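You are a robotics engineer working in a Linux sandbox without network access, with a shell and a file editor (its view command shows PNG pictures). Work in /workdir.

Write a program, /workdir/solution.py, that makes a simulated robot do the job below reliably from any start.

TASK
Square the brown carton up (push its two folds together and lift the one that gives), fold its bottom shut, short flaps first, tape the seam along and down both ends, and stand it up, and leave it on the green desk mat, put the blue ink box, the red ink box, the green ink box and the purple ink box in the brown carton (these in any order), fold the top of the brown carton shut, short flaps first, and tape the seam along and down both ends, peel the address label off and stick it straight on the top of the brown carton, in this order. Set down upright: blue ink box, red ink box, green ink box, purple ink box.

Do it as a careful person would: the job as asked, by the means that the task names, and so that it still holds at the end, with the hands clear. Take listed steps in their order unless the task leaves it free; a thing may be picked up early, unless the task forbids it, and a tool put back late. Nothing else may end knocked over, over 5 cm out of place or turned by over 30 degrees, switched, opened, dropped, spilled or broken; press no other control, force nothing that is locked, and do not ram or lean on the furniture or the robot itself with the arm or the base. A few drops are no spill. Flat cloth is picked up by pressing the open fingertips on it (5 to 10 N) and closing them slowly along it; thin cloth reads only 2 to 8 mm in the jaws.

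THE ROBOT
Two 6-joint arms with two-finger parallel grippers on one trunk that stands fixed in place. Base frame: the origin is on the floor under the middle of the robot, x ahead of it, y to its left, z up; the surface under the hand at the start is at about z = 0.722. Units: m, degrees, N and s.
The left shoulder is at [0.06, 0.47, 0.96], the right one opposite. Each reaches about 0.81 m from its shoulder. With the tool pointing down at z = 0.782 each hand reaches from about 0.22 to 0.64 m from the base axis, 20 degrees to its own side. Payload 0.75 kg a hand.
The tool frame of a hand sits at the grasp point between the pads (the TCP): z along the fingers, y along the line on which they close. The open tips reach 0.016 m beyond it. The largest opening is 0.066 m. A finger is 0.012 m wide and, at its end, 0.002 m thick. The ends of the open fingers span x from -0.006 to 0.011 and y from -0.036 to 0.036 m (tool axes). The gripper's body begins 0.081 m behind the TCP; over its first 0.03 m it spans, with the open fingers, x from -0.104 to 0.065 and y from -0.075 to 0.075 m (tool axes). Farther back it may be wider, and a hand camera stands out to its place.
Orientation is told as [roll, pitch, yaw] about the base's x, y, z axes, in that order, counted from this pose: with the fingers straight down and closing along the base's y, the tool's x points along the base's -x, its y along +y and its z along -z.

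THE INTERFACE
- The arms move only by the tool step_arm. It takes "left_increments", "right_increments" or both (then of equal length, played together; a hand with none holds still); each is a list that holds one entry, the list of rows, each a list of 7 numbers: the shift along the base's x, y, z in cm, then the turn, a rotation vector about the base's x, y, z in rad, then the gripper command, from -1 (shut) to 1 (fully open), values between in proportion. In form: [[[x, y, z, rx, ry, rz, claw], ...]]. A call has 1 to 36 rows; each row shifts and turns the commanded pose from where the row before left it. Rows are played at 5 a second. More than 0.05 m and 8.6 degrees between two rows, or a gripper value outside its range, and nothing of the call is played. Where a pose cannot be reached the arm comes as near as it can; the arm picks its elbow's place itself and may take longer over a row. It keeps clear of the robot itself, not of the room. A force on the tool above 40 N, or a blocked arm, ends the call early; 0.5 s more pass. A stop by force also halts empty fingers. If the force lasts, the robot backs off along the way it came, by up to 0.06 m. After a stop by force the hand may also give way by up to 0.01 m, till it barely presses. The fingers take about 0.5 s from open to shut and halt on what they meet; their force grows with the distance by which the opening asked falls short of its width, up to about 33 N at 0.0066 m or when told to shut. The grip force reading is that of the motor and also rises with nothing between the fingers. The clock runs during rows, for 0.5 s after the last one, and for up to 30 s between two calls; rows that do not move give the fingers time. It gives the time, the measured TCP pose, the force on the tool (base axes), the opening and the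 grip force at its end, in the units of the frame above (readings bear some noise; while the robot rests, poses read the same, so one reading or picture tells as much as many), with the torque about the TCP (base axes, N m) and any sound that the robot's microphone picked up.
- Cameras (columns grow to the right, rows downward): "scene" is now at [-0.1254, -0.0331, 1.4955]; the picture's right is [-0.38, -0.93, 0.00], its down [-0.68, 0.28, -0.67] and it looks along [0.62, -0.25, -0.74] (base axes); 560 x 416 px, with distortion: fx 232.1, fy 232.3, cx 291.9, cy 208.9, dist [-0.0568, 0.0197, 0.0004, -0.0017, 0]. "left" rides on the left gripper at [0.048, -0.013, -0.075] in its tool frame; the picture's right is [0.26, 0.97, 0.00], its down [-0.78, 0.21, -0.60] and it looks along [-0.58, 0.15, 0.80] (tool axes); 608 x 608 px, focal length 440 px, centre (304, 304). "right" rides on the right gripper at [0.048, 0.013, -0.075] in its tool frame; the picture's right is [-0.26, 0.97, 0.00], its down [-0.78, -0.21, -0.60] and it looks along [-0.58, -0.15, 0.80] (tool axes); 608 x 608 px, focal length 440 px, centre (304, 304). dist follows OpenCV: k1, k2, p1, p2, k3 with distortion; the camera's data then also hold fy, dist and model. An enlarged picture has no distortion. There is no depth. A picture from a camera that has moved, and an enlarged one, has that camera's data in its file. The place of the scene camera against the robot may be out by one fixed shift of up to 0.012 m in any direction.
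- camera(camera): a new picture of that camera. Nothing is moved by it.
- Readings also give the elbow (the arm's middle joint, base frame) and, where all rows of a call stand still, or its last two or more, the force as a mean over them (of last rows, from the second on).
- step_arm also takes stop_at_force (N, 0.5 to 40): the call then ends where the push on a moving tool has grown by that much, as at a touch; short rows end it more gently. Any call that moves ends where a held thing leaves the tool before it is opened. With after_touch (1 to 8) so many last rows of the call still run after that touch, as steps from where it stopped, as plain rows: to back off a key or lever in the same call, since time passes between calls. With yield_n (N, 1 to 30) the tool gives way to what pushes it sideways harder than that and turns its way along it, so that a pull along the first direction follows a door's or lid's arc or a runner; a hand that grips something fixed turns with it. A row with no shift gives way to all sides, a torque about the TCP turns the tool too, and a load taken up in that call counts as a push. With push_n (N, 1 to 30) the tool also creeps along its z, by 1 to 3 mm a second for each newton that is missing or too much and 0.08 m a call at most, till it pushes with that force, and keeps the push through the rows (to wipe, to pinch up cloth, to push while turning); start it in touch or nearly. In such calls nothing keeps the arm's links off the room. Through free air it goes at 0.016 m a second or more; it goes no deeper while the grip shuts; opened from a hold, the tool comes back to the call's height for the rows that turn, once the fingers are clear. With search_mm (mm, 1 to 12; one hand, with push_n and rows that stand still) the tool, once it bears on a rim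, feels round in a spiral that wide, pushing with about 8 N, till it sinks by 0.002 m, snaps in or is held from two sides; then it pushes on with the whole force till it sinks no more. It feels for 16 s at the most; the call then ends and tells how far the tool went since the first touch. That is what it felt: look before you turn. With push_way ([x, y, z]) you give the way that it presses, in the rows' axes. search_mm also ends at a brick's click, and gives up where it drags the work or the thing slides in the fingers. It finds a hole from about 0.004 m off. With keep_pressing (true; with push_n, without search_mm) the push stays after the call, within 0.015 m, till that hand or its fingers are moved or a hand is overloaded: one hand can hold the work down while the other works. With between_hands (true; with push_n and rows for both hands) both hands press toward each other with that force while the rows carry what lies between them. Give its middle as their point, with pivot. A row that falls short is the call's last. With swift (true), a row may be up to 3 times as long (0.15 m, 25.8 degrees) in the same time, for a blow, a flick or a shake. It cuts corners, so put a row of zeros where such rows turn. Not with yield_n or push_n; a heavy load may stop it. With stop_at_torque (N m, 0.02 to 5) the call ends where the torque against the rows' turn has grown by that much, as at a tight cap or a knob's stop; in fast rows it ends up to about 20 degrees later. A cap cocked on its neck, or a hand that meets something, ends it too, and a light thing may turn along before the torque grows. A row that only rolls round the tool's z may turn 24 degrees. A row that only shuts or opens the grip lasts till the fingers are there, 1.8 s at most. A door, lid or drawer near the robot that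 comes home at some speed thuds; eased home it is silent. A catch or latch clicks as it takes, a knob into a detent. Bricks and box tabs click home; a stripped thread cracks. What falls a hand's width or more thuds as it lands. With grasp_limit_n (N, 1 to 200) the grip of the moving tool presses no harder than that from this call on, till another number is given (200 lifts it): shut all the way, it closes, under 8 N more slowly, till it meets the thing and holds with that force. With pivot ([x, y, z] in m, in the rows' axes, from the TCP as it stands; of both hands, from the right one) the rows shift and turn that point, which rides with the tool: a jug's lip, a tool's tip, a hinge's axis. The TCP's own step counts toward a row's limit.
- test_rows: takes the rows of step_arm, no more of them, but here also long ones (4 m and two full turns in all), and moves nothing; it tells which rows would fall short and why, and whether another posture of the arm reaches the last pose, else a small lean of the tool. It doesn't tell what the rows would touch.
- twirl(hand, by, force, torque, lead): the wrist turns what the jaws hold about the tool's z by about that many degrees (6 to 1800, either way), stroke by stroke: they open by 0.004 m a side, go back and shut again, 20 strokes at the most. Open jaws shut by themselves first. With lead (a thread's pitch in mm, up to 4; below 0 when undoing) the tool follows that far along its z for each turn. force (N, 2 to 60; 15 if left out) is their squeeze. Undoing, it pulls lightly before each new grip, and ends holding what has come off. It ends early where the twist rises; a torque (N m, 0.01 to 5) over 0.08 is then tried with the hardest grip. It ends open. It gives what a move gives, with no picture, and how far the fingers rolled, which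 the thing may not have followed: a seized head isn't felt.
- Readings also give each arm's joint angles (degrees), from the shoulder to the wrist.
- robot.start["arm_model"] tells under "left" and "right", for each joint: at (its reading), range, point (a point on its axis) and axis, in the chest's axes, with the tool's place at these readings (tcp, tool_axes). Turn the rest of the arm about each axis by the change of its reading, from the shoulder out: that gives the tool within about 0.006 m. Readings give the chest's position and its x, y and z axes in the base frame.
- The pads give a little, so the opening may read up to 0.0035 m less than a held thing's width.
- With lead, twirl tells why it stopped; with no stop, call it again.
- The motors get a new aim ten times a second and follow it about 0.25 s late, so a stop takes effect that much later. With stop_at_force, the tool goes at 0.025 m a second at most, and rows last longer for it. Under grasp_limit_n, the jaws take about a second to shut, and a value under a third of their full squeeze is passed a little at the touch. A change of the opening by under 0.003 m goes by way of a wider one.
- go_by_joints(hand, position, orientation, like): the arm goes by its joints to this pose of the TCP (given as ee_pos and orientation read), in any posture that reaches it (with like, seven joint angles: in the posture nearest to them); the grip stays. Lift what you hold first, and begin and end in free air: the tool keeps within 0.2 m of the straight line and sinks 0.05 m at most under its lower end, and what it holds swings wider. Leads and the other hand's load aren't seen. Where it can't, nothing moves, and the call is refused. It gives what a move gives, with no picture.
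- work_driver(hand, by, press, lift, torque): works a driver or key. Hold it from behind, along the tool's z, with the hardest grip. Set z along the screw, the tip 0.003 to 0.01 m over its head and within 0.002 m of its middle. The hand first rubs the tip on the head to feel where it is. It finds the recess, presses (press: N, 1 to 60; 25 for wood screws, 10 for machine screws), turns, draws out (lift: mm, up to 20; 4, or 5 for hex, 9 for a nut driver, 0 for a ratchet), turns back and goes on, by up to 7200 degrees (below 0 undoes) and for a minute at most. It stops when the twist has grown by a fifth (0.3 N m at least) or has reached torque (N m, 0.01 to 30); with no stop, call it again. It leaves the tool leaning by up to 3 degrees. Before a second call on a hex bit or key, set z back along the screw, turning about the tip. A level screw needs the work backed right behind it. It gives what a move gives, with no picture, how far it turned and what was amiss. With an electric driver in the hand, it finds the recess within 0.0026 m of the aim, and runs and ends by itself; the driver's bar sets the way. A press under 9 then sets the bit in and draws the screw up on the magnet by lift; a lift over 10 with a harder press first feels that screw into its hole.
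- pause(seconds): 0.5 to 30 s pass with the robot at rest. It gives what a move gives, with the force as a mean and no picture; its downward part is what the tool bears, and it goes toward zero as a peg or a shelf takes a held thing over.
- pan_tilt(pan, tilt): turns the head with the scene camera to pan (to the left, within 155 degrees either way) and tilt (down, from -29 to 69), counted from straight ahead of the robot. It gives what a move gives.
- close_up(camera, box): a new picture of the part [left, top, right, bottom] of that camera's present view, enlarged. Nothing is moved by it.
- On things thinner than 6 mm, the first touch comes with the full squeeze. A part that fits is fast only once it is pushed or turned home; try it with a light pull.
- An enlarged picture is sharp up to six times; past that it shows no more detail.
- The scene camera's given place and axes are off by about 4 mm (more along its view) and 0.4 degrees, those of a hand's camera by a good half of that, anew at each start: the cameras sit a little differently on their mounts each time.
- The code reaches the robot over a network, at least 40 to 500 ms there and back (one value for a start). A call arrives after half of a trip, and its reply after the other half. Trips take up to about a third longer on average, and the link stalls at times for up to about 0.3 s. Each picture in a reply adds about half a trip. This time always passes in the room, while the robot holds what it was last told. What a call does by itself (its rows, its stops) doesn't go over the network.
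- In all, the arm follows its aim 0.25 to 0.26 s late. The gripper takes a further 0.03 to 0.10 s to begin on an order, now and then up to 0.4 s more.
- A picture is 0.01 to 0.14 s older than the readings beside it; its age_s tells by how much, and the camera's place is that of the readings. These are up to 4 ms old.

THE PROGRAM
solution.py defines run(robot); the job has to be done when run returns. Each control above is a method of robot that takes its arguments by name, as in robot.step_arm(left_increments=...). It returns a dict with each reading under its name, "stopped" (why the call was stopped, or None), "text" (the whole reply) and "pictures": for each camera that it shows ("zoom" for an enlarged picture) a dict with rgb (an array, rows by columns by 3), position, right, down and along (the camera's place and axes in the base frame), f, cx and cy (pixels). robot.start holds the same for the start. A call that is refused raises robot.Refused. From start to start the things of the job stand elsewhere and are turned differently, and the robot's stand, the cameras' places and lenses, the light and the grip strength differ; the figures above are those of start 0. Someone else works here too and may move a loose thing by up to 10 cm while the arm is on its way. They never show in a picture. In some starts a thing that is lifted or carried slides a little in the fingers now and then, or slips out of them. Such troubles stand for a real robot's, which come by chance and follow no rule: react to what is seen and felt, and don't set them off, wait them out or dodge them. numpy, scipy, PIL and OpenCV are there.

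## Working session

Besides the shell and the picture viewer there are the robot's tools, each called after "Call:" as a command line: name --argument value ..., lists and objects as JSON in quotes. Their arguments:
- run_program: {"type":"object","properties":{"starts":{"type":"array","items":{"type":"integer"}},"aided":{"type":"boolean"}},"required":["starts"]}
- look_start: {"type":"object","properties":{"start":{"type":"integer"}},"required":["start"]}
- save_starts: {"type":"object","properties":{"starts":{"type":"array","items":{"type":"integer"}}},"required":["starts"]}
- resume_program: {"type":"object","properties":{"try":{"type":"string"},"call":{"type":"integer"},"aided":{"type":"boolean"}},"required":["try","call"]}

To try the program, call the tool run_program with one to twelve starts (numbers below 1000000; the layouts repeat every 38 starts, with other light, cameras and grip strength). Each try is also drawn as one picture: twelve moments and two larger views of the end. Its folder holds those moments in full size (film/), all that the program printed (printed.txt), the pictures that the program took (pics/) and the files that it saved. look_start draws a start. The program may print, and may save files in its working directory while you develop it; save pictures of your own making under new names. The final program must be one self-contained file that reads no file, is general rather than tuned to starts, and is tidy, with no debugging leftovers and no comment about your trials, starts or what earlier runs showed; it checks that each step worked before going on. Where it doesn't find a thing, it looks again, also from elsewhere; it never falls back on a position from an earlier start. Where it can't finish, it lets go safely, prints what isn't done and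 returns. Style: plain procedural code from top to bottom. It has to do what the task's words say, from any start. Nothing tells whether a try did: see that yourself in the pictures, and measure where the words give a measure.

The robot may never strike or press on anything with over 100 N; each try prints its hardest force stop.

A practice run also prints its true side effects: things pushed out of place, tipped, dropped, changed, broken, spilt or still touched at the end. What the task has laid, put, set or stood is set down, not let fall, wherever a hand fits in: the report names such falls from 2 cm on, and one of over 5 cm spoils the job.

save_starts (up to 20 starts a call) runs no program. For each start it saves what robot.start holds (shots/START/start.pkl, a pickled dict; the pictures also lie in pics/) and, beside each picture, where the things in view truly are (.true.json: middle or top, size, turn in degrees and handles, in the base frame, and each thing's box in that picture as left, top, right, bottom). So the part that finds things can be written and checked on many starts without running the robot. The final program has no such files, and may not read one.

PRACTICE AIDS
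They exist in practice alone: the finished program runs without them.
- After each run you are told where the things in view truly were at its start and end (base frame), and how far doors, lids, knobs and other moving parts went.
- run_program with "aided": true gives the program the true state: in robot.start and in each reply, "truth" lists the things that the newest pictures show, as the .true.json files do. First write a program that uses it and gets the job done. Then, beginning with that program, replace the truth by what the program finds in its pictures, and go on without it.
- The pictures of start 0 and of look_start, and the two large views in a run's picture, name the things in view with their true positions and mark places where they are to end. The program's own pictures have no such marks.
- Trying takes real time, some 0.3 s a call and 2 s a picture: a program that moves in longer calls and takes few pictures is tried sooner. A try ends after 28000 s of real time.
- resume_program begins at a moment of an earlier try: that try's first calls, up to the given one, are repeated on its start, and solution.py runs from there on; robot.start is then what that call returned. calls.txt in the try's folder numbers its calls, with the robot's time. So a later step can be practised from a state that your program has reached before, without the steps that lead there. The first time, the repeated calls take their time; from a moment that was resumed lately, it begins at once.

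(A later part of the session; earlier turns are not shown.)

```bash
cd /workdir && cat src/10_kin.py src/20_move.py src/25_plan.py
```

```text
"""Set up a flat carton, tape its bottom, pack four ink boxes, tape its top and label it."""
from itertools import islice, product
from types import SimpleNamespace as Record

import cv2
import numpy as np
from scipy import ndimage
from scipy.optimize import least_squares
from scipy.spatial.transform import Rotation

HANDS = ("left", "right")
X, Y, Z = np.eye(3)
MAT_Z, TABLE_Z = 0.722, 0.720
MAT_SIZE = np.array([0.30, 0.40])

# All that is known at the moment: the robot, its newest readings, both arms and the things.
W = Record()


class Stuck(Exception):
    """A step could not be done."""


# ---------------------------------------------------------------- geometry

def unit(v):
    v = np.asarray(v, float)
    return v / np.linalg.norm(v)


def dist(a, b):
    return float(np.linalg.norm(np.subtract(a, b)))


def cos(degrees):
    return np.cos(np.radians(degrees))


def sin(degrees):
    return np.sin(np.radians(degrees))


def wrap(angle, period=360.0):
    return (angle + period / 2) % period - period / 2


def heading(yaw):
    return np.array([cos(yaw), sin(yaw), 0.0])


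def yaw_of(v):
    return float(np.degrees(np.arctan2(v[1], v[0])))


def from_rotvec(v):
    return cv2.Rodrigues(np.array(v, float))[0]


def to_rotvec(R):
    return Rotation.from_matrix(R).as_rotvec()


def turn(axis, degrees):
    return from_rotvec(unit(axis) * np.radians(degrees))


def angle_between(R1, R2):
    return float(np.degrees(np.arccos(np.clip((np.trace(R1.T @ R2) - 1) / 2, -1, 1))))


def frame(z, x=None, y=None):
    """Axes with the given z, and with x (or y) as near as can be to the given direction."""
    z = unit(z)
    x = unit(np.cross(y, z) if x is None else x - z * (z @ x))
    return np.column_stack([x, np.cross(z, x), z])


def leaning(yaw, lean, roll=0.0):
    """Tool axes: fingers down, then swung by lean toward yaw; at roll 0 the camera is below."""
    return turn(Z, yaw) @ turn(Y, -lean) @ np.diag([-1.0, 1, -1]) @ turn(Z, roll)


# ---------------------------------------------------------------- arm model

SHOULDER = {"left": np.array([0.06, 0.47, 0.96]), "right": np.array([0.06, -0.47, 0.96])}
JOINT_SIGN = {"left": np.array([-1.0, 1, 1, -1, 1, -1]), "right": np.ones(6)}
JOINT_LOW = np.array([-175.0, -104, 14, -175, -105, -175])
JOINT_HIGH = np.array([175.0, 70, 178, 175, 126, 175])
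UPPER_ARM, FOREARM, HAND_LENGTH, UPPER_ARM_RISE = 0.30584, 0.3, 0.1998, 78.78
JOINT_GIVE = np.array([0.72, 0.147, 0.12, 0.9, 0.5, 5.5])  # degrees per N m
TIP = 0.016
FLANGE_TO_TOOL = np.array([[0.0, 0, 1], [0, 1, 0], [-1, 0, 0]])
# Errors of an arm: six joint zeros, its foot's shift and tilt, two link lengths, camera mount.
ARM_ERROR_SPREAD = np.array([0.7, 0.7, 0.7, 2, 2, 2, 0.004, 0.004, 0.003, 0.006, 0.006, 0.001, 0.001,
                             0.003, 0.003, 0.003, 0.004, 0.004, 0.004])
NO_ERROR = np.zeros(len(ARM_ERROR_SPREAD))


def chain(hand, q, error=NO_ERROR):
    """Fingertip place, tool axes, joint axes and joint places at these joint angles."""
    q = q + error[:6]
    shoulder = SHOULDER[hand] + error[6:9]
    R1 = from_rotvec([error[9], error[10], 0]) @ turn(Z, q[0])
    R3 = R1 @ turn(Y, q[1] + q[2] - 90)
    R4 = R3 @ turn(X, q[3])
    R = R4 @ turn(Y, q[4]) @ turn(X, q[5]) @ FLANGE_TO_TOOL
    rise = UPPER_ARM_RISE - q[1]
    elbow = shoulder + (UPPER_ARM + error[11]) * (R1 @ [cos(rise), 0, sin(rise)])
    wrist = elbow + (FOREARM + error[12]) * R3[:, 0]
    axes = np.array([R1[:, 2], R1[:, 1], R1[:, 1], R3[:, 0], R4[:, 1], R[:, 2]])
    places = np.array([shoulder, shoulder, elbow, wrist, wrist, wrist])
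    return wrist + (HAND_LENGTH + TIP) * R[:, 2], R, axes, places


def postures(hand, p, R):
    """Both sets of joint angles that put the fingertips at p; none if that is out of reach."""
    error = W.arm[hand].error
    foot = from_rotvec([error[9], error[10], 0])
    wrist = foot.T @ (p - (HAND_LENGTH + TIP) * R[:, 2] - SHOULDER[hand] - error[6:9])
    a, b, c = UPPER_ARM + error[11], FOREARM + error[12], np.linalg.norm(wrist)
    if not 0.1 < c < a + b:
        return []
    line = np.degrees(np.arcsin(wrist[2] / c))
    upper = line + np.degrees(np.arccos((a * a + c * c - b * b) / (2 * a * c)))
    fore = line - np.degrees(np.arccos((b * b + c * c - a * a) / (2 * b * c)))
    q1, q2 = yaw_of(wrist), UPPER_ARM_RISE - upper
    M = (foot @ turn(Z, q1) @ turn(Y, -fore)).T @ R @ FLANGE_TO_TOOL.T
    q4, q5, q6 = np.degrees([np.arctan2(M[1, 0], -M[2, 0]), np.arccos(np.clip(M[0, 0], -1, 1)),
                             np.arctan2(M[0, 1], M[0, 2])])
    return [wrap(np.array([q1, q2, 90 - q2 - fore, *wrist_angles]) - error[:6])
            for wrist_angles in ((q4, q5, q6), (q4 + 180, -q5, q6 + 180))]


def posture_near(hand, p, R, near):
    options = [near + wrap(q - near) for q in postures(hand, p, R)]
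    return min(options, key=lambda q: np.abs(q - near).sum(), default=None)


def joint_room(q):
    """Degrees left to the nearest end of a joint."""
    return -99.0 if q is None else float(min((q - JOINT_LOW).min(), (JOINT_HIGH - q).min()))


def joint_lag(hand, q, way):
    """Degrees by which the joints rest off their command after moving that way (+1 or -1)."""
    p, R, axes, places = chain(hand, q)
    masses = [(0.8, p - 0.126 * R[:, 2] - 0.01 * R[:, 0], 6),
              (0.85, 0.35 * places[2] + 0.65 * places[3], 3),
              (0.8, 0.3 * places[1] + 0.7 * places[2], 2)]
    load = W.arm[hand].load
    if load:
        masses.append((load.mass, p + R @ load.centre, 6))
        p = p + R @ load.contact
    torque = np.zeros(6)
    for mass, centre, joints in masses:
        lever = centre - places[:joints]
        torque[:joints] += 9.8 * mass * (lever[:, 0] * axes[:joints, 1] - lever[:, 1] * axes[:joints, 0])
    sag = np.array([0, 0.147, 0.12, 0.9, 0.45, 1.5]) * torque
    friction = np.array([0.08, 0.05, 0.05, 0.17, 0.22, 0.2])
    friction = friction + np.array([0, 0.095, 0.09, 0.2, 0.2, 0.5]) * np.abs(torque)
    pushed = JOINT_GIVE * (np.cross(p - places, W.arm[hand].push) * axes).sum(1)
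    return sag - way * friction - pushed


# ---------------------------------------------------------------- clearance

def grid(xs, ys, zs, radius):
    return [(x, y, z, radius) for x in xs for y in ys for z in zs]


# Balls (x, y, z, radius) that cover the gripper's body, in tool axes from the fingertips.
BODY_BALLS = np.array(
    grid((-0.013, 0.013), np.linspace(-0.063, 0.063, 8), (-0.108, -0.122), 0.014)
    + grid((0.035, 0.053), (-0.011, 0.011), (-0.099,), 0.013)
    + grid((-0.098,), (-0.012, 0.012), (-0.125, -0.14), 0.018)
    + grid((-0.078, -0.05), (0,), (-0.138,), 0.024)
    + grid((-0.02,), (0,), (-0.125,), 0.026)
    + grid((0,), (0,), (-0.15, -0.18, -0.21), 0.034))


def finger_balls(gap):
    balls = []
    for back in np.linspace(0.003, 0.087, 15):
        half = min(0.003 + 0.32 * back, 0.026)
        thick = min(0.4 * back, 0.023)
        middle = 0.0025 * (1 - back / 0.1)
        sides = [side * (gap / 2 + out) for side in (-1, 1) for out in (0.003, thick)]
        balls += grid((middle - half, middle + half), sides, (-back,), 0.003)
    return np.array(balls)


def arm_balls(hand, q, gap=None, load=True):
    """Balls that cover the forearm and the hand; the fingers only if their gap is given."""
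    p, R, _, places = chain(hand, q, W.arm[hand].error)
    parts = [BODY_BALLS] if gap is None else [BODY_BALLS, finger_balls(gap)]
    if load and W.arm[hand].load:
        parts.append(W.arm[hand].load.balls)
    balls = np.vstack(parts)
    balls[:, :3] = p + balls[:, :3] @ R.T
    forearm = np.column_stack([np.linspace(places[2], places[3], 9), np.full(9, 0.042)])
    return np.vstack([balls, forearm])


def block(centre, axes, size):
    return Record(centre=np.array(centre, float), axes=axes, half=np.array(size) / 2)


def gap_to_blocks(balls, blocks):
    least = 1.0
    for b in blocks:
        beyond = np.abs((balls[:, :3] - b.centre) @ b.axes) - b.half
        outside = np.linalg.norm(np.maximum(beyond, 0), axis=1) + np.minimum(beyond.max(1), 0)
        least = min(least, (outside - balls[:, 3]).min())
    return float(least)


def gap_between(a, b):
    square = (a[:, None, 0] - b[:, 0]) ** 2 + (a[:, None, 1] - b[:, 1]) ** 2 + (a[:, None, 2] - b[:, 2]) ** 2
    return float((np.sqrt(square) - a[:, 3:] - b[:, 3]).min())


def obstacles(*except_for):
    return [b for name, blocks in W.blocks.items() if name not in except_for for b in blocks]


def other(hand):
    return HANDS[hand == "left"]


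def clearance(hand, q, gap=None, ignore=(), load=True):
    """Distance from the arm in that posture to the things about and to the other arm."""
    balls = arm_balls(hand, q, gap, load)
    least = gap_to_blocks(balls, obstacles(*ignore))
    if "arm" not in ignore:
        mate = W.arm[other(hand)]
        least = min(least, gap_between(balls, arm_balls(other(hand), mate.q, mate.gap)) - 0.01)
    return least
# ---------------------------------------------------------------- moving

OPEN = 0.066
PARKED = {"left": np.array([10.0, -20, 95, 0, 95, 0]), "right": np.array([-35.0, -20, 95, 0, 95, 0])}


def note(reply):
    W.reading = reply
    W.heard += (reply.get("heard") or "").replace(",", " ").split()
    return reply


def read_joints(hand):
    return np.delete(W.reading[hand + "_joint angles"], 2) * JOINT_SIGN[hand]


def read_pose(hand):
    R = Rotation.from_euler("xyz", W.reading[hand + "_orientation"], degrees=True).as_matrix()
    return np.array(W.reading[hand + "_ee_pos"]), R @ np.diag([-1.0, 1, -1])


def where(hand):
    """The true place of the fingertips and the true tool axes."""
    return chain(hand, read_joints(hand), W.arm[hand].error)[:2]


def force(hand):
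    return np.array(W.reading[hand + "_ft_force"])


def jaw_gap(hand):
    return W.reading[hand + "_finger_gap"]


def tcp_pose(hand, q):
    p, R = chain(hand, q)[:2]
    return p - TIP * R[:, 2], R


def adopt_measured(hand):
    arm = W.arm[hand]
    arm.command, arm.q, arm.trim = read_pose(hand), read_joints(hand), np.zeros(6)
    arm.p, arm.R = where(hand)


def row_to(hand, q, gap):
    """The row that brings the joints to q, with their lag allowed for."""
    arm = W.arm[hand]
    arm.way = np.clip(arm.way + (q - arm.q) / 0.25, -1, 1)
    p, R = tcp_pose(hand, q - joint_lag(hand, q, arm.way) + arm.trim)
    shift, spin = p - arm.command[0], to_rotvec(R @ arm.command[1].T)
    shift *= min(1, 0.0495 / (np.linalg.norm(shift) + 1e-9))
    spin *= min(1, 0.148 / (np.linalg.norm(spin) + 1e-9))
    arm.command = arm.command[0] + shift, from_rotvec(spin) @ arm.command[1]
    arm.q, arm.gap = q, gap
    arm.p, arm.R = chain(hand, q, arm.error)[:2]
    return [float(v) for v in (*(100 * shift), *spin, np.clip(2 * gap / OPEN - 1, -1, 1))]


def play(steps, rest=0, **options):
    """Play lists of (joint angles, gap) for one or both hands; False if the robot stopped."""
    count = max(map(len, steps.values())) + rest
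    for first in range(0, count, 36):
        span = range(first, min(first + 36, count))
        rows = {hand + "_increments": [[row_to(hand, *path[min(i, len(path) - 1)]) for i in span]]
                for hand, path in steps.items()}
        if note(W.robot.step_arm(**rows, **options))["stopped"]:
            for hand in steps:
                adopt_measured(hand)
            return False
    return True


def pose(p=None, R=None, gap=None):
    """A way point for the fingertips; what is left out stays as it is."""
    return Record(p=p, R=R, gap=gap)


def straight_steps(paths, speed, spin_speed, start=None):
    """Joint steps along straight lines through the way points; None if they cannot be reached."""
    now = start or {hand: W.arm[hand] for hand in paths}
    now = {hand: Record(p=a.p, R=a.R, gap=a.gap, q=a.q) for hand, a in now.items()}
    steps = {hand: [] for hand in paths}
    for i in range(max(map(len, paths.values()))):
        ends, seconds = {}, 0.0
        for hand, path in paths.items():
            a, b = now[hand], path[min(i, len(path) - 1)]
            b = pose(*(old if new is None else new for old, new in zip((a.p, a.R, a.gap), (b.p, b.R, b.gap))))
            seconds = max(seconds, dist(a.p, b.p) / speed, angle_between(a.R, b.R) / spin_speed)
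            ends[hand] = b
        count = max(1, int(np.ceil(5 * seconds - 0.01)))
        for hand, b in ends.items():
            a = now[hand]
            b.q, spin = a.q, to_rotvec(b.R @ a.R.T)
            for t in np.arange(1, count + 1) / count:
                b.q = posture_near(hand, a.p + t * (b.p - a.p), from_rotvec(t * spin) @ a.R, b.q)
                if joint_room(b.q) < 0:
                    return None
                steps[hand].append((b.q, a.gap + t * (b.gap - a.gap)))
        now = ends
    return steps


def move_both(paths, speed=0.1, spin_speed=30.0, rest=0, **options):
    steps = straight_steps(paths, speed, spin_speed)
    if steps is None:
        raise Stuck("a place is out of reach")
    return play(steps, rest, **options)


def move(hand, *path, **options):
    return move_both({hand: path}, **options)


def away(hand, by):
    """A way point that far from where the hand is, drawn toward its shoulder if it is out of reach."""
    arm = W.arm[hand]
    inward = unit(at_height(SHOULDER[hand] - arm.p + 0.2 * arm.R[:, 2], 0))
    ends = [pose(arm.p + share * by + drawn * inward) for share in (1, 0.6, 0.3) for drawn in (0, 0.02, 0.04, -0.02)]
    return next((end for end in ends if straight_steps({hand: [end]}, 0.1, 30.0)), pose())


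def shift(hand, by, **options):
    return move(hand, away(hand, by), **options)


def set_jaws(hand, gap, rest=3, **options):
    return play({hand: [(W.arm[hand].q, gap)]}, rest, **options)


def settle(*hands, within=0.0015):
    """In free air, trim the command until the fingertips are where they should be."""
    for _ in range(4):
        off = [h for h in hands
               if dist(where(h)[0], W.arm[h].p) > within or angle_between(where(h)[1], W.arm[h].R) > 1.0]
        if not off:
            return
        for hand in off:
            arm, change = W.arm[hand], 0.8 * (W.arm[hand].q - read_joints(hand))
            arm.trim, arm.way = arm.trim + change, np.clip(arm.way + change / 0.25, -1, 1)
        play({hand: [(W.arm[hand].q, W.arm[hand].gap)] for hand in off}, rest=1)


def wait(seconds):
    note(W.robot.pause(seconds=seconds))


def relax(*hands):
    for hand in hands:
        W.arm[hand].push = np.zeros(3)


def to_lower_tip(R, gap):
    """From the middle between the fingertips to the lower one."""
    return -gap / 2 * R[:, 1] * np.sign(R[2, 1])


def feel_ground(*hands):
    """Set the fingertips down on what is just below them; gives how much too high each hand is read."""
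    ground, paths = {}, {}
    for hand in hands:
        arm = W.arm[hand]
        tip, corner = to_lower_tip(arm.R, arm.gap), min(-0.006 * arm.R[2, 0], 0.009 * arm.R[2, 0])
        arm.push, ground[hand] = -4 * Z, ground_at(arm.p + tip, 0.003) - tip[2]
        paths[hand] = [pose(at_height(arm.p, ground[hand] - corner))]
    move_both(paths, speed=0.03, rest=2)
    felt = {hand: where(hand)[0][2] for hand in hands}
    relax(*hands)
    move_both({hand: [pose(at_height(W.arm[hand].p, felt[hand] + 0.001))] for hand in hands})
    return {hand: felt[hand] - ground[hand] for hand in hands}


def lean_in(hand, limit, share=0.8):
    """In touch with something, raise the push by what it takes to bring the fingertips to their aim."""
    arm = W.arm[hand]
    p, _, axes, places = chain(hand, arm.q)
    levers = np.cross(axes, p - places)
    give = levers.T @ np.diag(np.radians(JOINT_GIVE)) @ levers
    arm.push = arm.push + share * np.linalg.solve(give, arm.p - where(hand)[0])
    arm.push *= min(1, limit / (np.linalg.norm(arm.push) + 1e-9))


def joint_steps(hand, corners, gap, speed):
    """Joint steps along straight lines in joint space, eased in and out."""
    steps, legs = [], []
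    for a, b in zip(corners, corners[1:]):
        if a[4] * b[4] < 0:  # Through the stretched wrist only that one joint may move.
            straight, bend = a + (b - a) * a[4] / (a[4] - b[4]), np.eye(6)[4] * 9 * np.sign(a[4])
            legs += [(a, straight + bend), (straight + bend, straight - bend), (straight - bend, b)]
        else:
            legs.append((a, b))
    for a, b in legs:
        poses = [chain(hand, q)[:2] for q in np.linspace(a, b, 7)]
        pace = max(max(dist(p[0], q[0]) / speed, angle_between(p[1], q[1]) / (200 * speed))
                   for p, q in zip(poses, poses[1:]))
        count = int(max(30 * pace, np.abs(b - a).max() / 9)) + 1
        shares = np.cumsum([0.5] + [1.0] * count + [0.5])
        steps += [(a + (b - a) * t, gap) for t in shares / shares[-1]]
    return steps


def lifted(hand, q, height):
    """A posture with the same wrist angles and the wrist higher, and drawn in if need be."""
    rise = np.degrees(height / 0.45)
    return np.clip(q + [0, -1.3 * rise, 0.5 * rise, 0, 0.8 * rise * cos(q[3]), 0], JOINT_LOW + 2, JOINT_HIGH - 2)


def plan_route(hand, goal, gap):
    """Corners of the shortest of a few routes in joint space that keeps clear of everything."""
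    start = W.arm[hand].q
    routes = [[start, goal]]
    for height in (0.06, 0.13, 0.22):
        a, b = lifted(hand, start, height), lifted(hand, goal, height)
        routes += [[start, b, goal], [start, a, goal], [start, a, b, goal]]
    for height in (0.06, 0.13, 0.22):
        a, b = lifted(hand, start, height), lifted(hand, goal, height)
        aside = PARKED[hand][:3]
        routes.append([start, a, np.r_[aside, a[3:]], np.r_[aside, b[3:]], b, goal])
    ends = [(q, clearance(hand, q, gap)) for q in (start, goal)]
    best, best_lack = None, 1.0
    for route in routes:
        lack = 0.0
        for q, _ in joint_steps(hand, route, gap, 0.12):
            wanted = min([0.035] + [room - 0.002 + 0.001 * np.abs(q - end).max() for end, room in ends])
            lack = max(lack, wanted - clearance(hand, q, gap))
            if lack >= best_lack:
                break
        if lack < best_lack:
            best, best_lack = route, lack
        if lack == 0:
            break
    if best_lack > 0.03:
        raise Stuck("the %s arm finds no free way" % hand)
    return best


def travel(hand, goal, gap=None, speed=0.18):
    """Go to these joint angles through free air."""
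    gap = W.arm[hand].gap if gap is None else gap
    for _ in range(3):
        W.arm[hand].trim = np.zeros(6)
        went = play({hand: joint_steps(hand, plan_route(hand, goal, gap), gap, speed)})
        if not went and W.arm[hand].load:
            return False
        if went:
            if np.abs(read_joints(hand) - goal).max() > 2 or dist(where(hand)[0], W.arm[hand].p) > 0.004:
                go_by_joints(hand, goal)
            return True
    raise Stuck("the %s arm is blocked" % hand)


def go_by_joints(hand, q):
    """Let the robot take the arm to these joint angles, which also makes its command known."""
    arm = W.arm[hand]
    arm.way, arm.trim = np.clip((q - read_joints(hand)) / 2, -1, 1), np.zeros(6)
    p, R = tcp_pose(hand, q - joint_lag(hand, q, arm.way))
    angles = Rotation.from_matrix(R @ np.diag([-1.0, 1, -1])).as_euler("xyz", degrees=True)
    try:
        note(W.robot.go_by_joints(hand=hand, position=p.tolist(), orientation=angles.tolist(),
                                  like=np.insert(q * JOINT_SIGN[hand], 2, 0).tolist()))
    except W.robot.Refused as refusal:
        adopt_measured(hand)
        raise Stuck("the %s arm cannot get to where it is needed" % hand) from refusal
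    arm.command, arm.q = (p, R), q
    arm.p, arm.R = chain(hand, q, arm.error)[:2]
    if W.reading["stopped"]:
        adopt_measured(hand)


def park(*hands):
    for hand in hands:
        if np.abs(W.arm[hand].q - PARKED[hand]).max() > 1:
            travel(hand, PARKED[hand])
# ---------------------------------------------------------------- choosing how to hold the hands

def is_busy(hand):
    return W.arm[hand].push.any()


def room_along(hand, steps, touching, ignore, enough):
    """The room (1 is ample, 0 is none) that the joints and the fixed things leave, and that the ink boxes leave."""
    angles = np.array([q for q, _ in steps])
    room = min(1.0, joint_room(angles) / 8, (angles[:, 2].min() - 22) / 12, (np.abs(angles[:, 4]).min() - 8) / 10)
    loose = [name for name in W.inks if name not in (*touching, *W.packed)]
    inks, ink_room = [b for name in loose for b in W.blocks[name]], 1.0
    for_body, for_fingers = obstacles(*ignore, *loose), obstacles(*ignore, *loose, *touching)
    mate = W.arm[other(hand)]
    mate_balls = arm_balls(other(hand), mate.q, mate.gap) if is_busy(other(hand)) and "arm" not in ignore else None
    for q, gap in steps[::-1]:
        if room <= enough:
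            break
        whole = arm_balls(hand, q, gap)
        room = min(room, gap_to_blocks(arm_balls(hand, q, load=False), for_body) / 0.012,
                   gap_to_blocks(whole, for_fingers) / 0.008)
        if mate_balls is not None:
            room = min(room, gap_between(whole, mate_balls) / 0.015)
        ink_room = min(ink_room, gap_to_blocks(whole, inks) / 0.01)
    return room, ink_room


def ways_for(hand, path_of, choices, touching, ignore, count, move_inks):
    """The best few of the choices (which come best liked first), each with its joint steps."""
    ways = []
    for rank, choice in enumerate(choices):
        path, dislike = path_of(hand, *choice), 0.3 * rank / len(choices)
        worst = ways[-1].score + dislike if len(ways) == count else 0.0
        if worst > 0.9:
            break
        for q in postures(hand, path[0].p, path[0].R):
            steps = straight_steps({hand: path}, 0.15, 50.0, {hand: Record(q=q, **vars(path[0]))})
            if steps:
                room, ink_room = room_along(hand, steps[hand], touching, ignore, max(worst, 0.0))
                room = min(room, max(ink_room, 0.45 * room) if move_inks else ink_room)
                if room > 0:
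                    score = room - dislike - 0.0005 * np.abs(q - W.arm[hand].q)[3:].max()
                    ways.append(Record(choice=choice, steps=steps[hand], room=room, score=score))
        ways = sorted(ways, key=lambda way: -way.score)[:count]
    return ways


def choose(path_of, choices, touching=(), ignore=(), move_inks=True):
    """For one or both hands, the choice whose path (path_of(hand, *choice)) has most room; None if none has any."""
    count = 1 if len(choices) == 1 else 6
    ways = {hand: ways_for(hand, path_of, choices[hand], touching, ignore, count, move_inks) for hand in choices}
    if not all(ways.values()):
        return None
    if len(ways) == 1:
        return {hand: ways[hand][0] for hand in ways}
    for hand in HANDS:
        for way in ways[hand]:
            way.balls = [arm_balls(hand, *way.steps[i]) for i in np.linspace(0, len(way.steps) - 1, 5).astype(int)]

    def score(pair):
        apart = min(gap_between(a, b) for a, b in zip(pair[0].balls, pair[1].balls))
        return min(pair[0].score, pair[1].score, apart / 0.025) + 0.1 * (pair[0].score + pair[1].score) * (apart > 0)

    best = max(product(ways["left"], ways["right"]), key=score)
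    return dict(zip(HANDS, best)) if score(best) > 0 else None


def go_to_start(ways):
    for hand, way in ways.items():
        q, gap = way.steps[0]
        mate = W.arm[other(hand)]
        mate_balls = arm_balls(other(hand), mate.q, mate.gap)
        steps = way.steps if len(ways) == 1 else way.steps[:hand == "left"]
        if not is_busy(other(hand)) and any(gap_between(arm_balls(hand, *step), mate_balls) < 0.04 for step in steps):
            park(other(hand))
        if not travel(hand, q, None if W.arm[hand].load else gap):
            return False
    return True


def get_ready(task, path_of, choices, look_again, touching=(), ignore=(), move_inks=True):
    """Bring the hands to the start of their best paths, and give these paths as a fresh look shows them."""
    for _ in range(6):
        ways = choose(path_of, choices, touching, ignore, move_inks)
        if ways is None:
            raise Stuck("there is no room to " + task)
        swept = np.vstack([arm_balls(hand, *step) for hand, way in ways.items() for step in way.steps])
        if move_inks and make_room(swept, 0.004, touching):
            continue
        planned = {hand: path_of(hand, *way.choice) for hand, way in ways.items()}
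        go_to_start(ways)
        look_again()
        paths = {hand: path_of(hand, *way.choice) for hand, way in ways.items()}
        if all(dist(W.arm[hand].p, paths[hand][0].p) < 0.012 and angle_between(planned[hand][0].R, paths[hand][0].R) < 8
               for hand in ways):
            return paths
    raise Stuck("things keep moving before I can " + task)
```

```bash
cd /workdir && cat src/40_things.py src/45_find.py
```

```text
# ---------------------------------------------------------------- fitting shapes to pictures

CORNER_SIGNS = np.array([(x, y, z) for z in (1, -1) for y in (1, -1) for x in (1, -1)])


def corners_of(b):
    return b.centre + (CORNER_SIGNS * b.half) @ b.axes.T


def disc(centre, R, radius):
    return centre + radius * np.array([R @ heading(yaw) for yaw in range(0, 360, 20)])


def draw(view, faces, shape):
    """For each pixel, which face (from 1 on) is seen there. A face is flat, convex and given by its corners."""
    seen, nearness = np.zeros(shape, np.uint8), np.zeros(shape, np.float32)
    for number, corners in enumerate(faces, 1):
        pixels = project(view, corners) - 0.5
        left, top = np.maximum(pixels.min(0).astype(int), 0)
        right, bottom = np.minimum(pixels.max(0).astype(int) + 2, shape[::-1])
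        if right <= left or bottom <= top:
            continue
        inside = np.zeros((bottom - top, right - left), np.uint8)
        cv2.fillConvexPoly(inside, cv2.convexHull(np.int32(16 * (pixels - (left, top)))), 1, shift=4)
        plane = np.linalg.solve((corners[:3] - view.p) @ view.R, np.ones(3))
        near = inside * (plane[0] * (np.arange(left, right) - view.centre[0]) / view.f[0] + plane[2]
                         + plane[1] * (np.arange(top, bottom)[:, None] - view.centre[1]) / view.f[1])
        front = near > nearness[top:bottom, left:right]
        seen[top:bottom, left:right][front] = number
        nearness[top:bottom, left:right][front] = near[front]
    return seen


def descend(cost, values, spread, rounds):
    """The values, about that far from the given ones, at which the cost is least (an evolution strategy)."""
    chance, shape = np.random.default_rng(0), np.eye(len(spread))
    weights = np.log(6.5 / np.arange(1, 7))
    weights /= weights.sum()
    for _ in range(rounds):
        tries = chance.standard_normal((10, len(spread))) @ np.linalg.cholesky(shape).T
        best = np.array(sorted([*tries, *-tries], key=lambda step: cost(values + step * spread))[:6])
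        values = values + weights @ best * spread
        shape = 0.7 * shape + 0.3 * (best.T * weights) @ best
    return values


def shape_matcher(view, its, foreign, scale=0.4):
    """A function that tells how well faces cover a thing's pixels, each face evenly lit, and spare the foreign ones."""
    size = tuple(int(scale * n) for n in its.shape[::-1])
    scale = np.array(size) / its.shape[::-1]
    small = Record(p=view.p, R=view.R, f=view.f * scale, centre=view.centre * scale, dist=None)
    its, foreign, shade = (cv2.resize(image.astype(np.float32), size, interpolation=cv2.INTER_AREA).ravel()
                           for image in (its, foreign, np.log(view.light)))

    def match(faces):
        seen = draw(small, faces, size[::-1]).ravel()
        covered = np.flatnonzero(seen)
        face, hit, lit = seen[covered], its[covered], shade[covered]
        means = np.bincount(face, hit * lit, 1) / (np.bincount(face, hit, 1) + 1e-6)
        uneven = hit @ np.minimum(np.abs(lit - means[face]) / 0.25, 1)
        area, wrong = len(covered) + 1, foreign[covered].sum()
        return Record(cost=wrong - hit.sum() + 0.6 * uneven, area=area, seen=hit.sum() / area,
                      wrong=wrong / area, missed=(its.sum() - hit.sum()) / area)

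    return match


def of_kind(view, *kinds):
    return np.isin(view.kind, kinds)


def grown(mask, pixels):
    """The mask grown by so many pixels; shrunk if the number is negative."""
    size = 2 * int(abs(pixels)) + 1
    kernel = cv2.getStructuringElement(cv2.MORPH_ELLIPSE, (size, size))
    return (cv2.dilate if pixels > 0 else cv2.erode)(mask.astype(np.uint8), kernel) > 0


def solid(view, mask, near, width):
    """The mask without specks, and with gaps up to that width, such as print, filled in."""
    pixels = max(1, round(width / 2 * view.f[0] / dist(view.p, near)))
    return grown(grown(cv2.medianBlur(mask.astype(np.uint8), 3), pixels), -pixels)


def hull(mask):
    """The convex hull of the mask's largest patch."""
    patches = ndimage.label(mask)[0]
    largest = np.argwhere(patches == np.bincount(patches.ravel(), minlength=2)[1:].argmax() + 1)[:, ::-1]
    within = np.zeros(mask.shape, np.uint8)
    return (cv2.fillConvexPoly(within, cv2.convexHull(np.int32(largest)), 1) if len(largest) else within) > 0


def tinted(view, kind):
    """The pixels that have the hue of this kind, also where it is pale."""
    nearest = (view.hue @ (HUES[1:].T / np.linalg.norm(HUES[1:], axis=1))).argmax(2) + 1
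    return (nearest == kind) & (np.linalg.norm(view.hue, axis=2) > 0.25) & (view.light > 0.07)


def placed(thing, values):
    """A copy of the thing, shifted by values[:2] and turned about the vertical by values[2]."""
    return Record(**{**vars(thing), "p": thing.p + [values[0], values[1], 0], "R": turn(Z, values[2]) @ thing.R})


def ground_at(p, radius=0.0):
    """The height of what a thing of that radius stands on."""
    return MAT_Z if (np.abs((p - W.mat) @ turn(Z, W.mat_yaw))[:2] < MAT_SIZE / 2 + radius).all() else TABLE_Z


def at_height(p, z):
    return np.array([p[0], p[1], z])


# ---------------------------------------------------------------- the carton

# Its axes: x along the seam, y toward the wall that lies lowest at first, z from its bottom to its top.
# Sides are numbered from +x on round z, so the even ones bear the short flaps.
INSIDE = np.array([0.20, 0.14, 0.111])
CARD_THICKNESS, FLAP = 0.0037, 0.0695
OUTSIDE = INSIDE + 2 * CARD_THICKNESS
BOTTOM, TOP = 0, 1
SHORT, LONG = (0, 2), (1, 3)
CARTON = ["walls", SHORT, LONG]  # Its parts as obstacles.


def hinge_of(carton, end, side):
    """The middle of a flap's hinge, the way out of its wall and the way that the unbent flap points."""
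    slant = 0.14 * heading(-carton.skew)
    middle = 0.07 * Y + [0.1 * X + slant / 2, 0 * X, -0.1 * X + slant / 2, slant][side]
    out = heading(90 * side + (90 - carton.skew) * (side in SHORT))
    up = Z if end == TOP else -Z
    height = INSIDE[2] / 2 - CARD_THICKNESS * (side in SHORT)
    return carton.p + carton.R @ (middle + height * up), carton.R @ out, carton.R @ up


def panels(carton):
    """The four walls and the eight flaps, as blocks."""
    walls, flaps = [], []
    for side in range(4):
        hinge, out, up = hinge_of(carton, TOP, side)
        along, height = np.cross(up, out), (hinge - carton.p) @ up
        middle, length = hinge - height * up, INSIDE[1 - side % 2]
        walls.append(block(middle + CARD_THICKNESS / 2 * out, np.column_stack([along, up, out]),
                           [length + CARD_THICKNESS, 2 * height + CARD_THICKNESS, CARD_THICKNESS]))
        for way, angle in zip((-up, up), carton.flaps[:, side]):
            points, faces = cos(angle) * way - sin(angle) * out, cos(angle) * out + sin(angle) * way
            flaps.append(block(middle + height * way + FLAP / 2 * points + CARD_THICKNESS / 2 * faces,
                               np.column_stack([along, points, faces]), [length - 0.005, FLAP, CARD_THICKNESS]))
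    return walls + flaps


def upper_end(carton):
    return TOP if carton.R[2, 2] > 0 else BOTTOM


def is_lying(carton):
    return abs(carton.R[2, 2]) < 0.5


def resting(carton, p, R):
    """The carton with these axes, standing on the mat at p."""
    height = OUTSIDE[1] / 2 if abs(R[2, 2]) < 0.5 else OUTSIDE[2] / 2 if R[2, 2] > 0 else INSIDE[2] / 2 + FLAP + 0.0005
    return Record(p=at_height(p, MAT_Z + height), R=R, skew=carton.skew, flaps=carton.flaps.copy())


def know_carton(carton):
    W.carton, parts = carton, panels(carton)
    W.blocks.update({"walls": parts[:4], SHORT: parts[4:6] + parts[8:10], LONG: parts[6:8] + parts[10:]})


def carton_matcher(view):
    rows, columns = np.indices(view.kind.shape) + 0.5
    behind = project(W.backdrop.view, on_plane(view, np.dstack([columns, rows]), view.p + view.R[:, 2], view.R[:, 2]))
    card = grown(grown(view.kind == CARD, -1), 1) & (sample(W.backdrop.brown, behind, False) == 0)
    return shape_matcher(view, card, of_kind(view, WHITE, MAT))


def fit_carton(match, guess, flaps=(), far=False):
    """Fit the carton's place, its skew if it lies, and the angles of these flaps of its upper end."""
    def carton_at(values):
        carton = placed(guess, values)
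        carton.skew, carton.flaps = float(np.clip(values[3], 2, 178)), guess.flaps.copy()
        carton.flaps[upper_end(guess), list(flaps)] = np.clip(values[4:], -100, 100)
        return carton

    def quality(values):
        return match([corners_of(b) for b in panels(carton_at(values))])

    def cost(values):
        return quality(values).cost + 0.0002 * area * np.abs(values - first)[3:].sum()

    values = first = np.r_[0, 0, 0, guess.skew, guess.flaps[upper_end(guess), list(flaps)]]
    area, places = quality(first).area, np.arange(len(first))
    spread = np.r_[0.008, 0.008, 3, 0 if guess.skew == 2 else 10 if is_lying(guess) else 2, [8] * len(flaps)]
    if far:
        values = descend(cost, values, spread * np.where(places < 3, 5, 1), 12)
    for place in places[4:]:
        values = min([values] + [np.where(places == place, angle, values) for angle in range(-90, 100, 15)], key=cost)
    values = descend(cost, descend(cost, values, spread, 25), spread / 3, 20)
    return carton_at(values), quality(values)


def find_flat_carton(view):
    """Find the flat carton, and note what else is brown in the head's view."""
    kinds, places = from_above(view, view.kind, W.mat + 0.008 * Z, 0.4, 0.004)
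    score = 1.0 * (kinds == CARD) - 1.0 * np.isin(kinds, (WHITE, MAT))
    centre, yaw, share = best_rectangle(score, places, (0.34, 0.25), range(-180, 0, 3))
    if share < 0.5:
        return None
    lying = turn(Z, yaw) @ turn(X, -90)
    carton = resting(Record(skew=2.0, flaps=np.zeros((2, 4))), centre - 0.07 * lying[:, 0], lying)
    covered = grown(draw(view, [corners_of(b) for b in panels(carton)], view.kind.shape), 5)
    W.backdrop = Record(view=view, brown=(grown((view.kind == CARD) & ~covered, 2) & ~covered).astype(np.uint8))
    return carton


# ---------------------------------------------------------------- the other things

INKS = {"blue": BLUE, "red": RED, "green": GREEN, "purple": PURPLE}
INK = np.array([0.042, 0.042, 0.062])
INK_CAP = 0.0185
LABEL = np.array([0.085, 0.055, 0.0])
LABEL_Z = 0.795
# The tape gun's axes: x from its handle to its roll, z along the roll's axle.
HANDLE = block([-0.088, -0.0165, 0], np.eye(3), [0.126, 0.021, 0.030])
ROLL, ROLLER = np.array([0.038, 0.01, 0]), np.array([0.139, -0.0505, 0])


def on_thing(thing, b):
    return block(thing.p + thing.R @ b.centre, thing.R @ b.axes, 2 * b.half)


def ink_faces(ink):
    """The coloured cap of an ink box."""
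    c = corners_of(on_thing(ink, block((INK[2] - INK_CAP) / 2 * Z, np.eye(3), [*INK[:2], INK_CAP])))
    return [c[[0, 1, 2, 3]], c[[0, 1, 4, 5]], c[[2, 3, 6, 7]], c[[0, 2, 4, 6]], c[[1, 3, 5, 7]]]


def gun_faces(gun):
    """The red parts of the tape gun."""
    return [disc(gun.p + gun.R @ (ROLL + 0.026 * Z), gun.R, 0.037), corners_of(on_thing(gun, HANDLE))]


def fit_thing(match, faces_of, guesses, step):
    """The best fit on a level surface from any of these guesses, and its quality."""
    fits = [placed(guess, descend(lambda v: match(faces_of(placed(guess, v))).cost, np.zeros(3), [step, step, 10], 20))
            for guess in guesses]
    best = min(fits, key=lambda thing: match(faces_of(thing)).cost)
    return best, match(faces_of(best))


def find_gun(view, near, radius):
    kinds, places = from_above(view, view.kind, at_height(near, TABLE_Z + 0.054), radius, 0.003)
    ring = np.hypot(*np.mgrid[-18:19, -18:19]) * 0.003
    score = sum(cv2.filter2D((kinds == kind).astype(np.float32), -1, area / area.sum())
                for kind, area in ((RED, ring < 0.036), (TAPE, (ring > 0.039) & (ring < 0.053))))
    if score.max() < 1.2:
        return None
    hub = at_height(places.reshape(-1, 3)[score.argmax()], TABLE_Z + 0.029)
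    match = shape_matcher(view, view.kind == RED, ~of_kind(view, RED, DARK), 0.6)
    guesses = [Record(p=hub - turn(Z, yaw) @ ROLL, R=turn(Z, yaw)) for yaw in range(0, 360, 5)]
    gun, quality = fit_thing(match, gun_faces, [min(guesses, key=lambda g: match(gun_faces(g)).cost)], 0.006)
    return gun if quality.seen > 0.7 else None


def find_ink(view, name, near, radius):
    """The upright ink box of that colour whose middle is within radius of near and at its height."""
    its = ndimage.binary_fill_holes(solid(view, tinted(view, INKS[name]), near, 0.003))
    if name == "red":
        its &= ~grown(draw(view, gun_faces(W.gun), its.shape), 6)
    tops, places = from_above(view, its.astype(np.float32), near + INK[2] / 2 * Z, radius, 0.003)
    centre, _, share = best_rectangle(tops, places, INK, [0])
    if share < 0.3:
        return None
    if dist(view.p, centre) / view.f[0] > 0.0016:  # Too coarse a picture to measure in.
        return find_ink(look(centre, 0.1), name, centre - INK[2] / 2 * Z, 0.05)
    pixels = 0.001 * view.f[0] / dist(view.p, centre)
    its = hull(grown(grown(its, -pixels), pixels) & (draw(view, [disc(centre, view.R, 0.045)], its.shape) > 0))
    match = shape_matcher(view, its, ~its * np.where(view.light < 0.25, 0.3, 1), min(1.0, 1.2 / pixels))
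    guesses = [Record(p=centre - INK[2] / 2 * Z, R=turn(Z, yaw)) for yaw in (0, 30, 60)]
    ink, quality = fit_thing(match, ink_faces, guesses, 0.004)
    return ink if quality.seen > 0.7 and quality.wrong < 0.15 and quality.missed < 0.25 else None


def find_label(view, near, radius):
    """The label on its feeder; its x axis points into the feeder."""
    paper = solid(view, (view.kind == WHITE) & (view.light > 0.7), near, 0.016)
    papers, places = from_above(view, paper.astype(np.float32), at_height(near, LABEL_Z), radius, 0.003)
    darks = from_above(view, (view.kind == DARK).astype(np.float32), at_height(near, LABEL_Z), radius, 0.003)[0]
    beside = np.minimum(*(np.roll(cv2.blur(darks, (7, 17)), way, axis=1) for way in (-14, 14)))
    score = cv2.blur(papers, (15, 25)) * beside
    if score.max() < 0.4:
        return None
    guess = Record(p=places.reshape(-1, 3)[score.argmax()], R=np.eye(3))
    body = draw(view, [corners_of(block(guess.p + [0.04, 0, -0.04], np.eye(3), [0.15, 0.15, 0.08]))], paper.shape)
    within = hull((body > 0) & (view.kind == DARK) & (view.light < 0.42))
    label, quality = fit_thing(shape_matcher(view, paper & within, ~paper, 1.0), label_faces, [guess], 0.006)
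    return label if quality.seen > 0.8 else None


def label_faces(label):
    return [label.p + rectangle(LABEL) @ label.R.T]


def know_gun(gun):
    parts = [HANDLE, block(ROLL, np.eye(3), [0.1, 0.1, 0.058]), block([0.115, -0.03, 0], np.eye(3), [0.08, 0.07, 0.058])]
    W.gun, W.blocks["gun"] = gun, [on_thing(gun, part) for part in parts]


def know_ink(name, ink):
    W.inks[name], W.blocks[name] = ink, [block(ink.p, ink.R, INK)]


def know_label(label):
    parts = [block([0.04, 0, -0.0375], np.eye(3), [0.118, 0.12, 0.075]), block(np.zeros(3), np.eye(3), LABEL)]
    W.label, W.blocks["feeder"], W.blocks["label"] = label, *([on_thing(label, part)] for part in parts)


def find_desk_edges(view):
    """How far the desk is seen to go toward the robot (x) and to the left (y)."""
    light, places = from_above(view, np.minimum(view.light, 0.95), at_height(W.mat, TABLE_Z), 0.55, 0.004, True)
    xs, ys = places[:, 0, 0], places[0, :, 1]
    across = np.percentile(light[(xs > W.mat[0] - 0.12) & (xs < W.mat[0] + 0.35)], 93, axis=0)
    along = np.percentile(light[:, abs(ys - W.mat[1]) < 0.4], 85, axis=1)
    drop, rise = np.roll(across, 2) - np.roll(across, -2), np.roll(along, -2) - np.roll(along, 2)
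    return (xs[(rise * (abs(xs - W.mat[0] + 0.2) < 0.1)).argmax()],
            ys[(drop * (abs(ys - W.mat[1] - 0.35) < 0.15)).argmax()])
# ---------------------------------------------------------------- looking for things

DESK_RADIUS = 0.55


def views_of(near, radius, hand):
    """Pictures of a place, first from a hand that is over it; then, with the arms aside, of the whole desk."""
    if hand:
        yield hand_look(hand), radius / 2
    yield look(near, radius), radius
    free = [hand for hand in HANDS if not W.arm[hand].load and not W.arm[hand].push.any()]
    park(*free)
    yield look(near, radius + 0.1), radius + 0.1
    yield look(W.mat, DESK_RADIUS), DESK_RADIUS + dist(near[:2], W.mat[:2])
    for hand in free:
        for q in viewing_postures(hand, near, 2):
            travel(hand, q)
            wait(0.5)
            yield hand_look(hand), radius + 0.15
        park(hand)


def search(what, find, near, radius, hand=None):
    for view, reach in views_of(near, radius, hand):
        found = find(view, near, reach)
        if found:
            return found
    raise Stuck("%s is not to be found" % what)


def see_gun(near, radius=0.18, hand=None):
    know_gun(search("the tape gun", find_gun, near, radius, hand))


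def see_label(near, radius=0.15):
    know_label(search("the address label", find_label, near, radius))


def see_ink(name, near, radius=0.1, hand=None):
    def find(view, near, radius):
        return find_ink(view, name, near, radius)

    ink = search("the %s ink box" % name, find, near, radius, hand)
    if name in W.inks:
        known = yaw_of(W.inks[name].R[:, 0])
        ink.R = turn(Z, known + wrap(yaw_of(ink.R[:, 0]) - known, 90))
    if name not in W.packed:
        ink.p[2] = ground_at(ink.p) + INK[2] / 2
    know_ink(name, ink)


def see_carton(flaps=(), others=()):
    """Find the carton anew, with the angles of these flaps; it may also be like one of the others."""
    def find(view, near, radius):
        match = carton_matcher(view)
        for far, seen, slack in ((False, 0.4, 0.035), (True, 0.6, 0.05)):
            fits = [fit_carton(match, guess, flaps, far) for guess in (W.carton, *others)]
            carton, quality = min(fits, key=lambda fit: fit[1].cost)
            if quality.seen > seen and quality.wrong < slack and quality.missed < slack:
                return carton
        return None

    middle = np.mean([b.centre for carton in (W.carton, *others) for b in panels(carton)], 0)
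    know_carton(search("the carton", find, middle, 0.23))


def survey():
    """Find all the things of the job."""
    W.inks, W.packed = {}, []
    know_carton(search("the flat carton", lambda view, *_: find_flat_carton(view), W.mat, DESK_RADIUS))
    W.desk_front, W.desk_left = find_desk_edges(W.backdrop.view)
    see_carton()
    see_gun(W.mat, DESK_RADIUS)
    see_label(W.mat, DESK_RADIUS)
    for name in INKS:
        see_ink(name, at_height(W.mat, MAT_Z + INK[2] / 2), DESK_RADIUS)
    del W.blocks["unknown"]
    # Both hands work at the place on the mat that is nearest to its middle and within the left arm's reach.
    spots = [W.mat + [-x, y, 0] for x in np.arange(-0.02, 0.081, 0.01) for y in np.arange(0, 0.141, 0.01)]
    W.spot = min(spots, key=lambda p: dist(p, W.mat) + 9 * max(dist(p[:2], SHOULDER["left"][:2]) - 0.66, abs(p[0] - 0.41) - 0.025, 0))
    W.yaw = yaw_of(W.spot - SHOULDER["right"]) - 78
```

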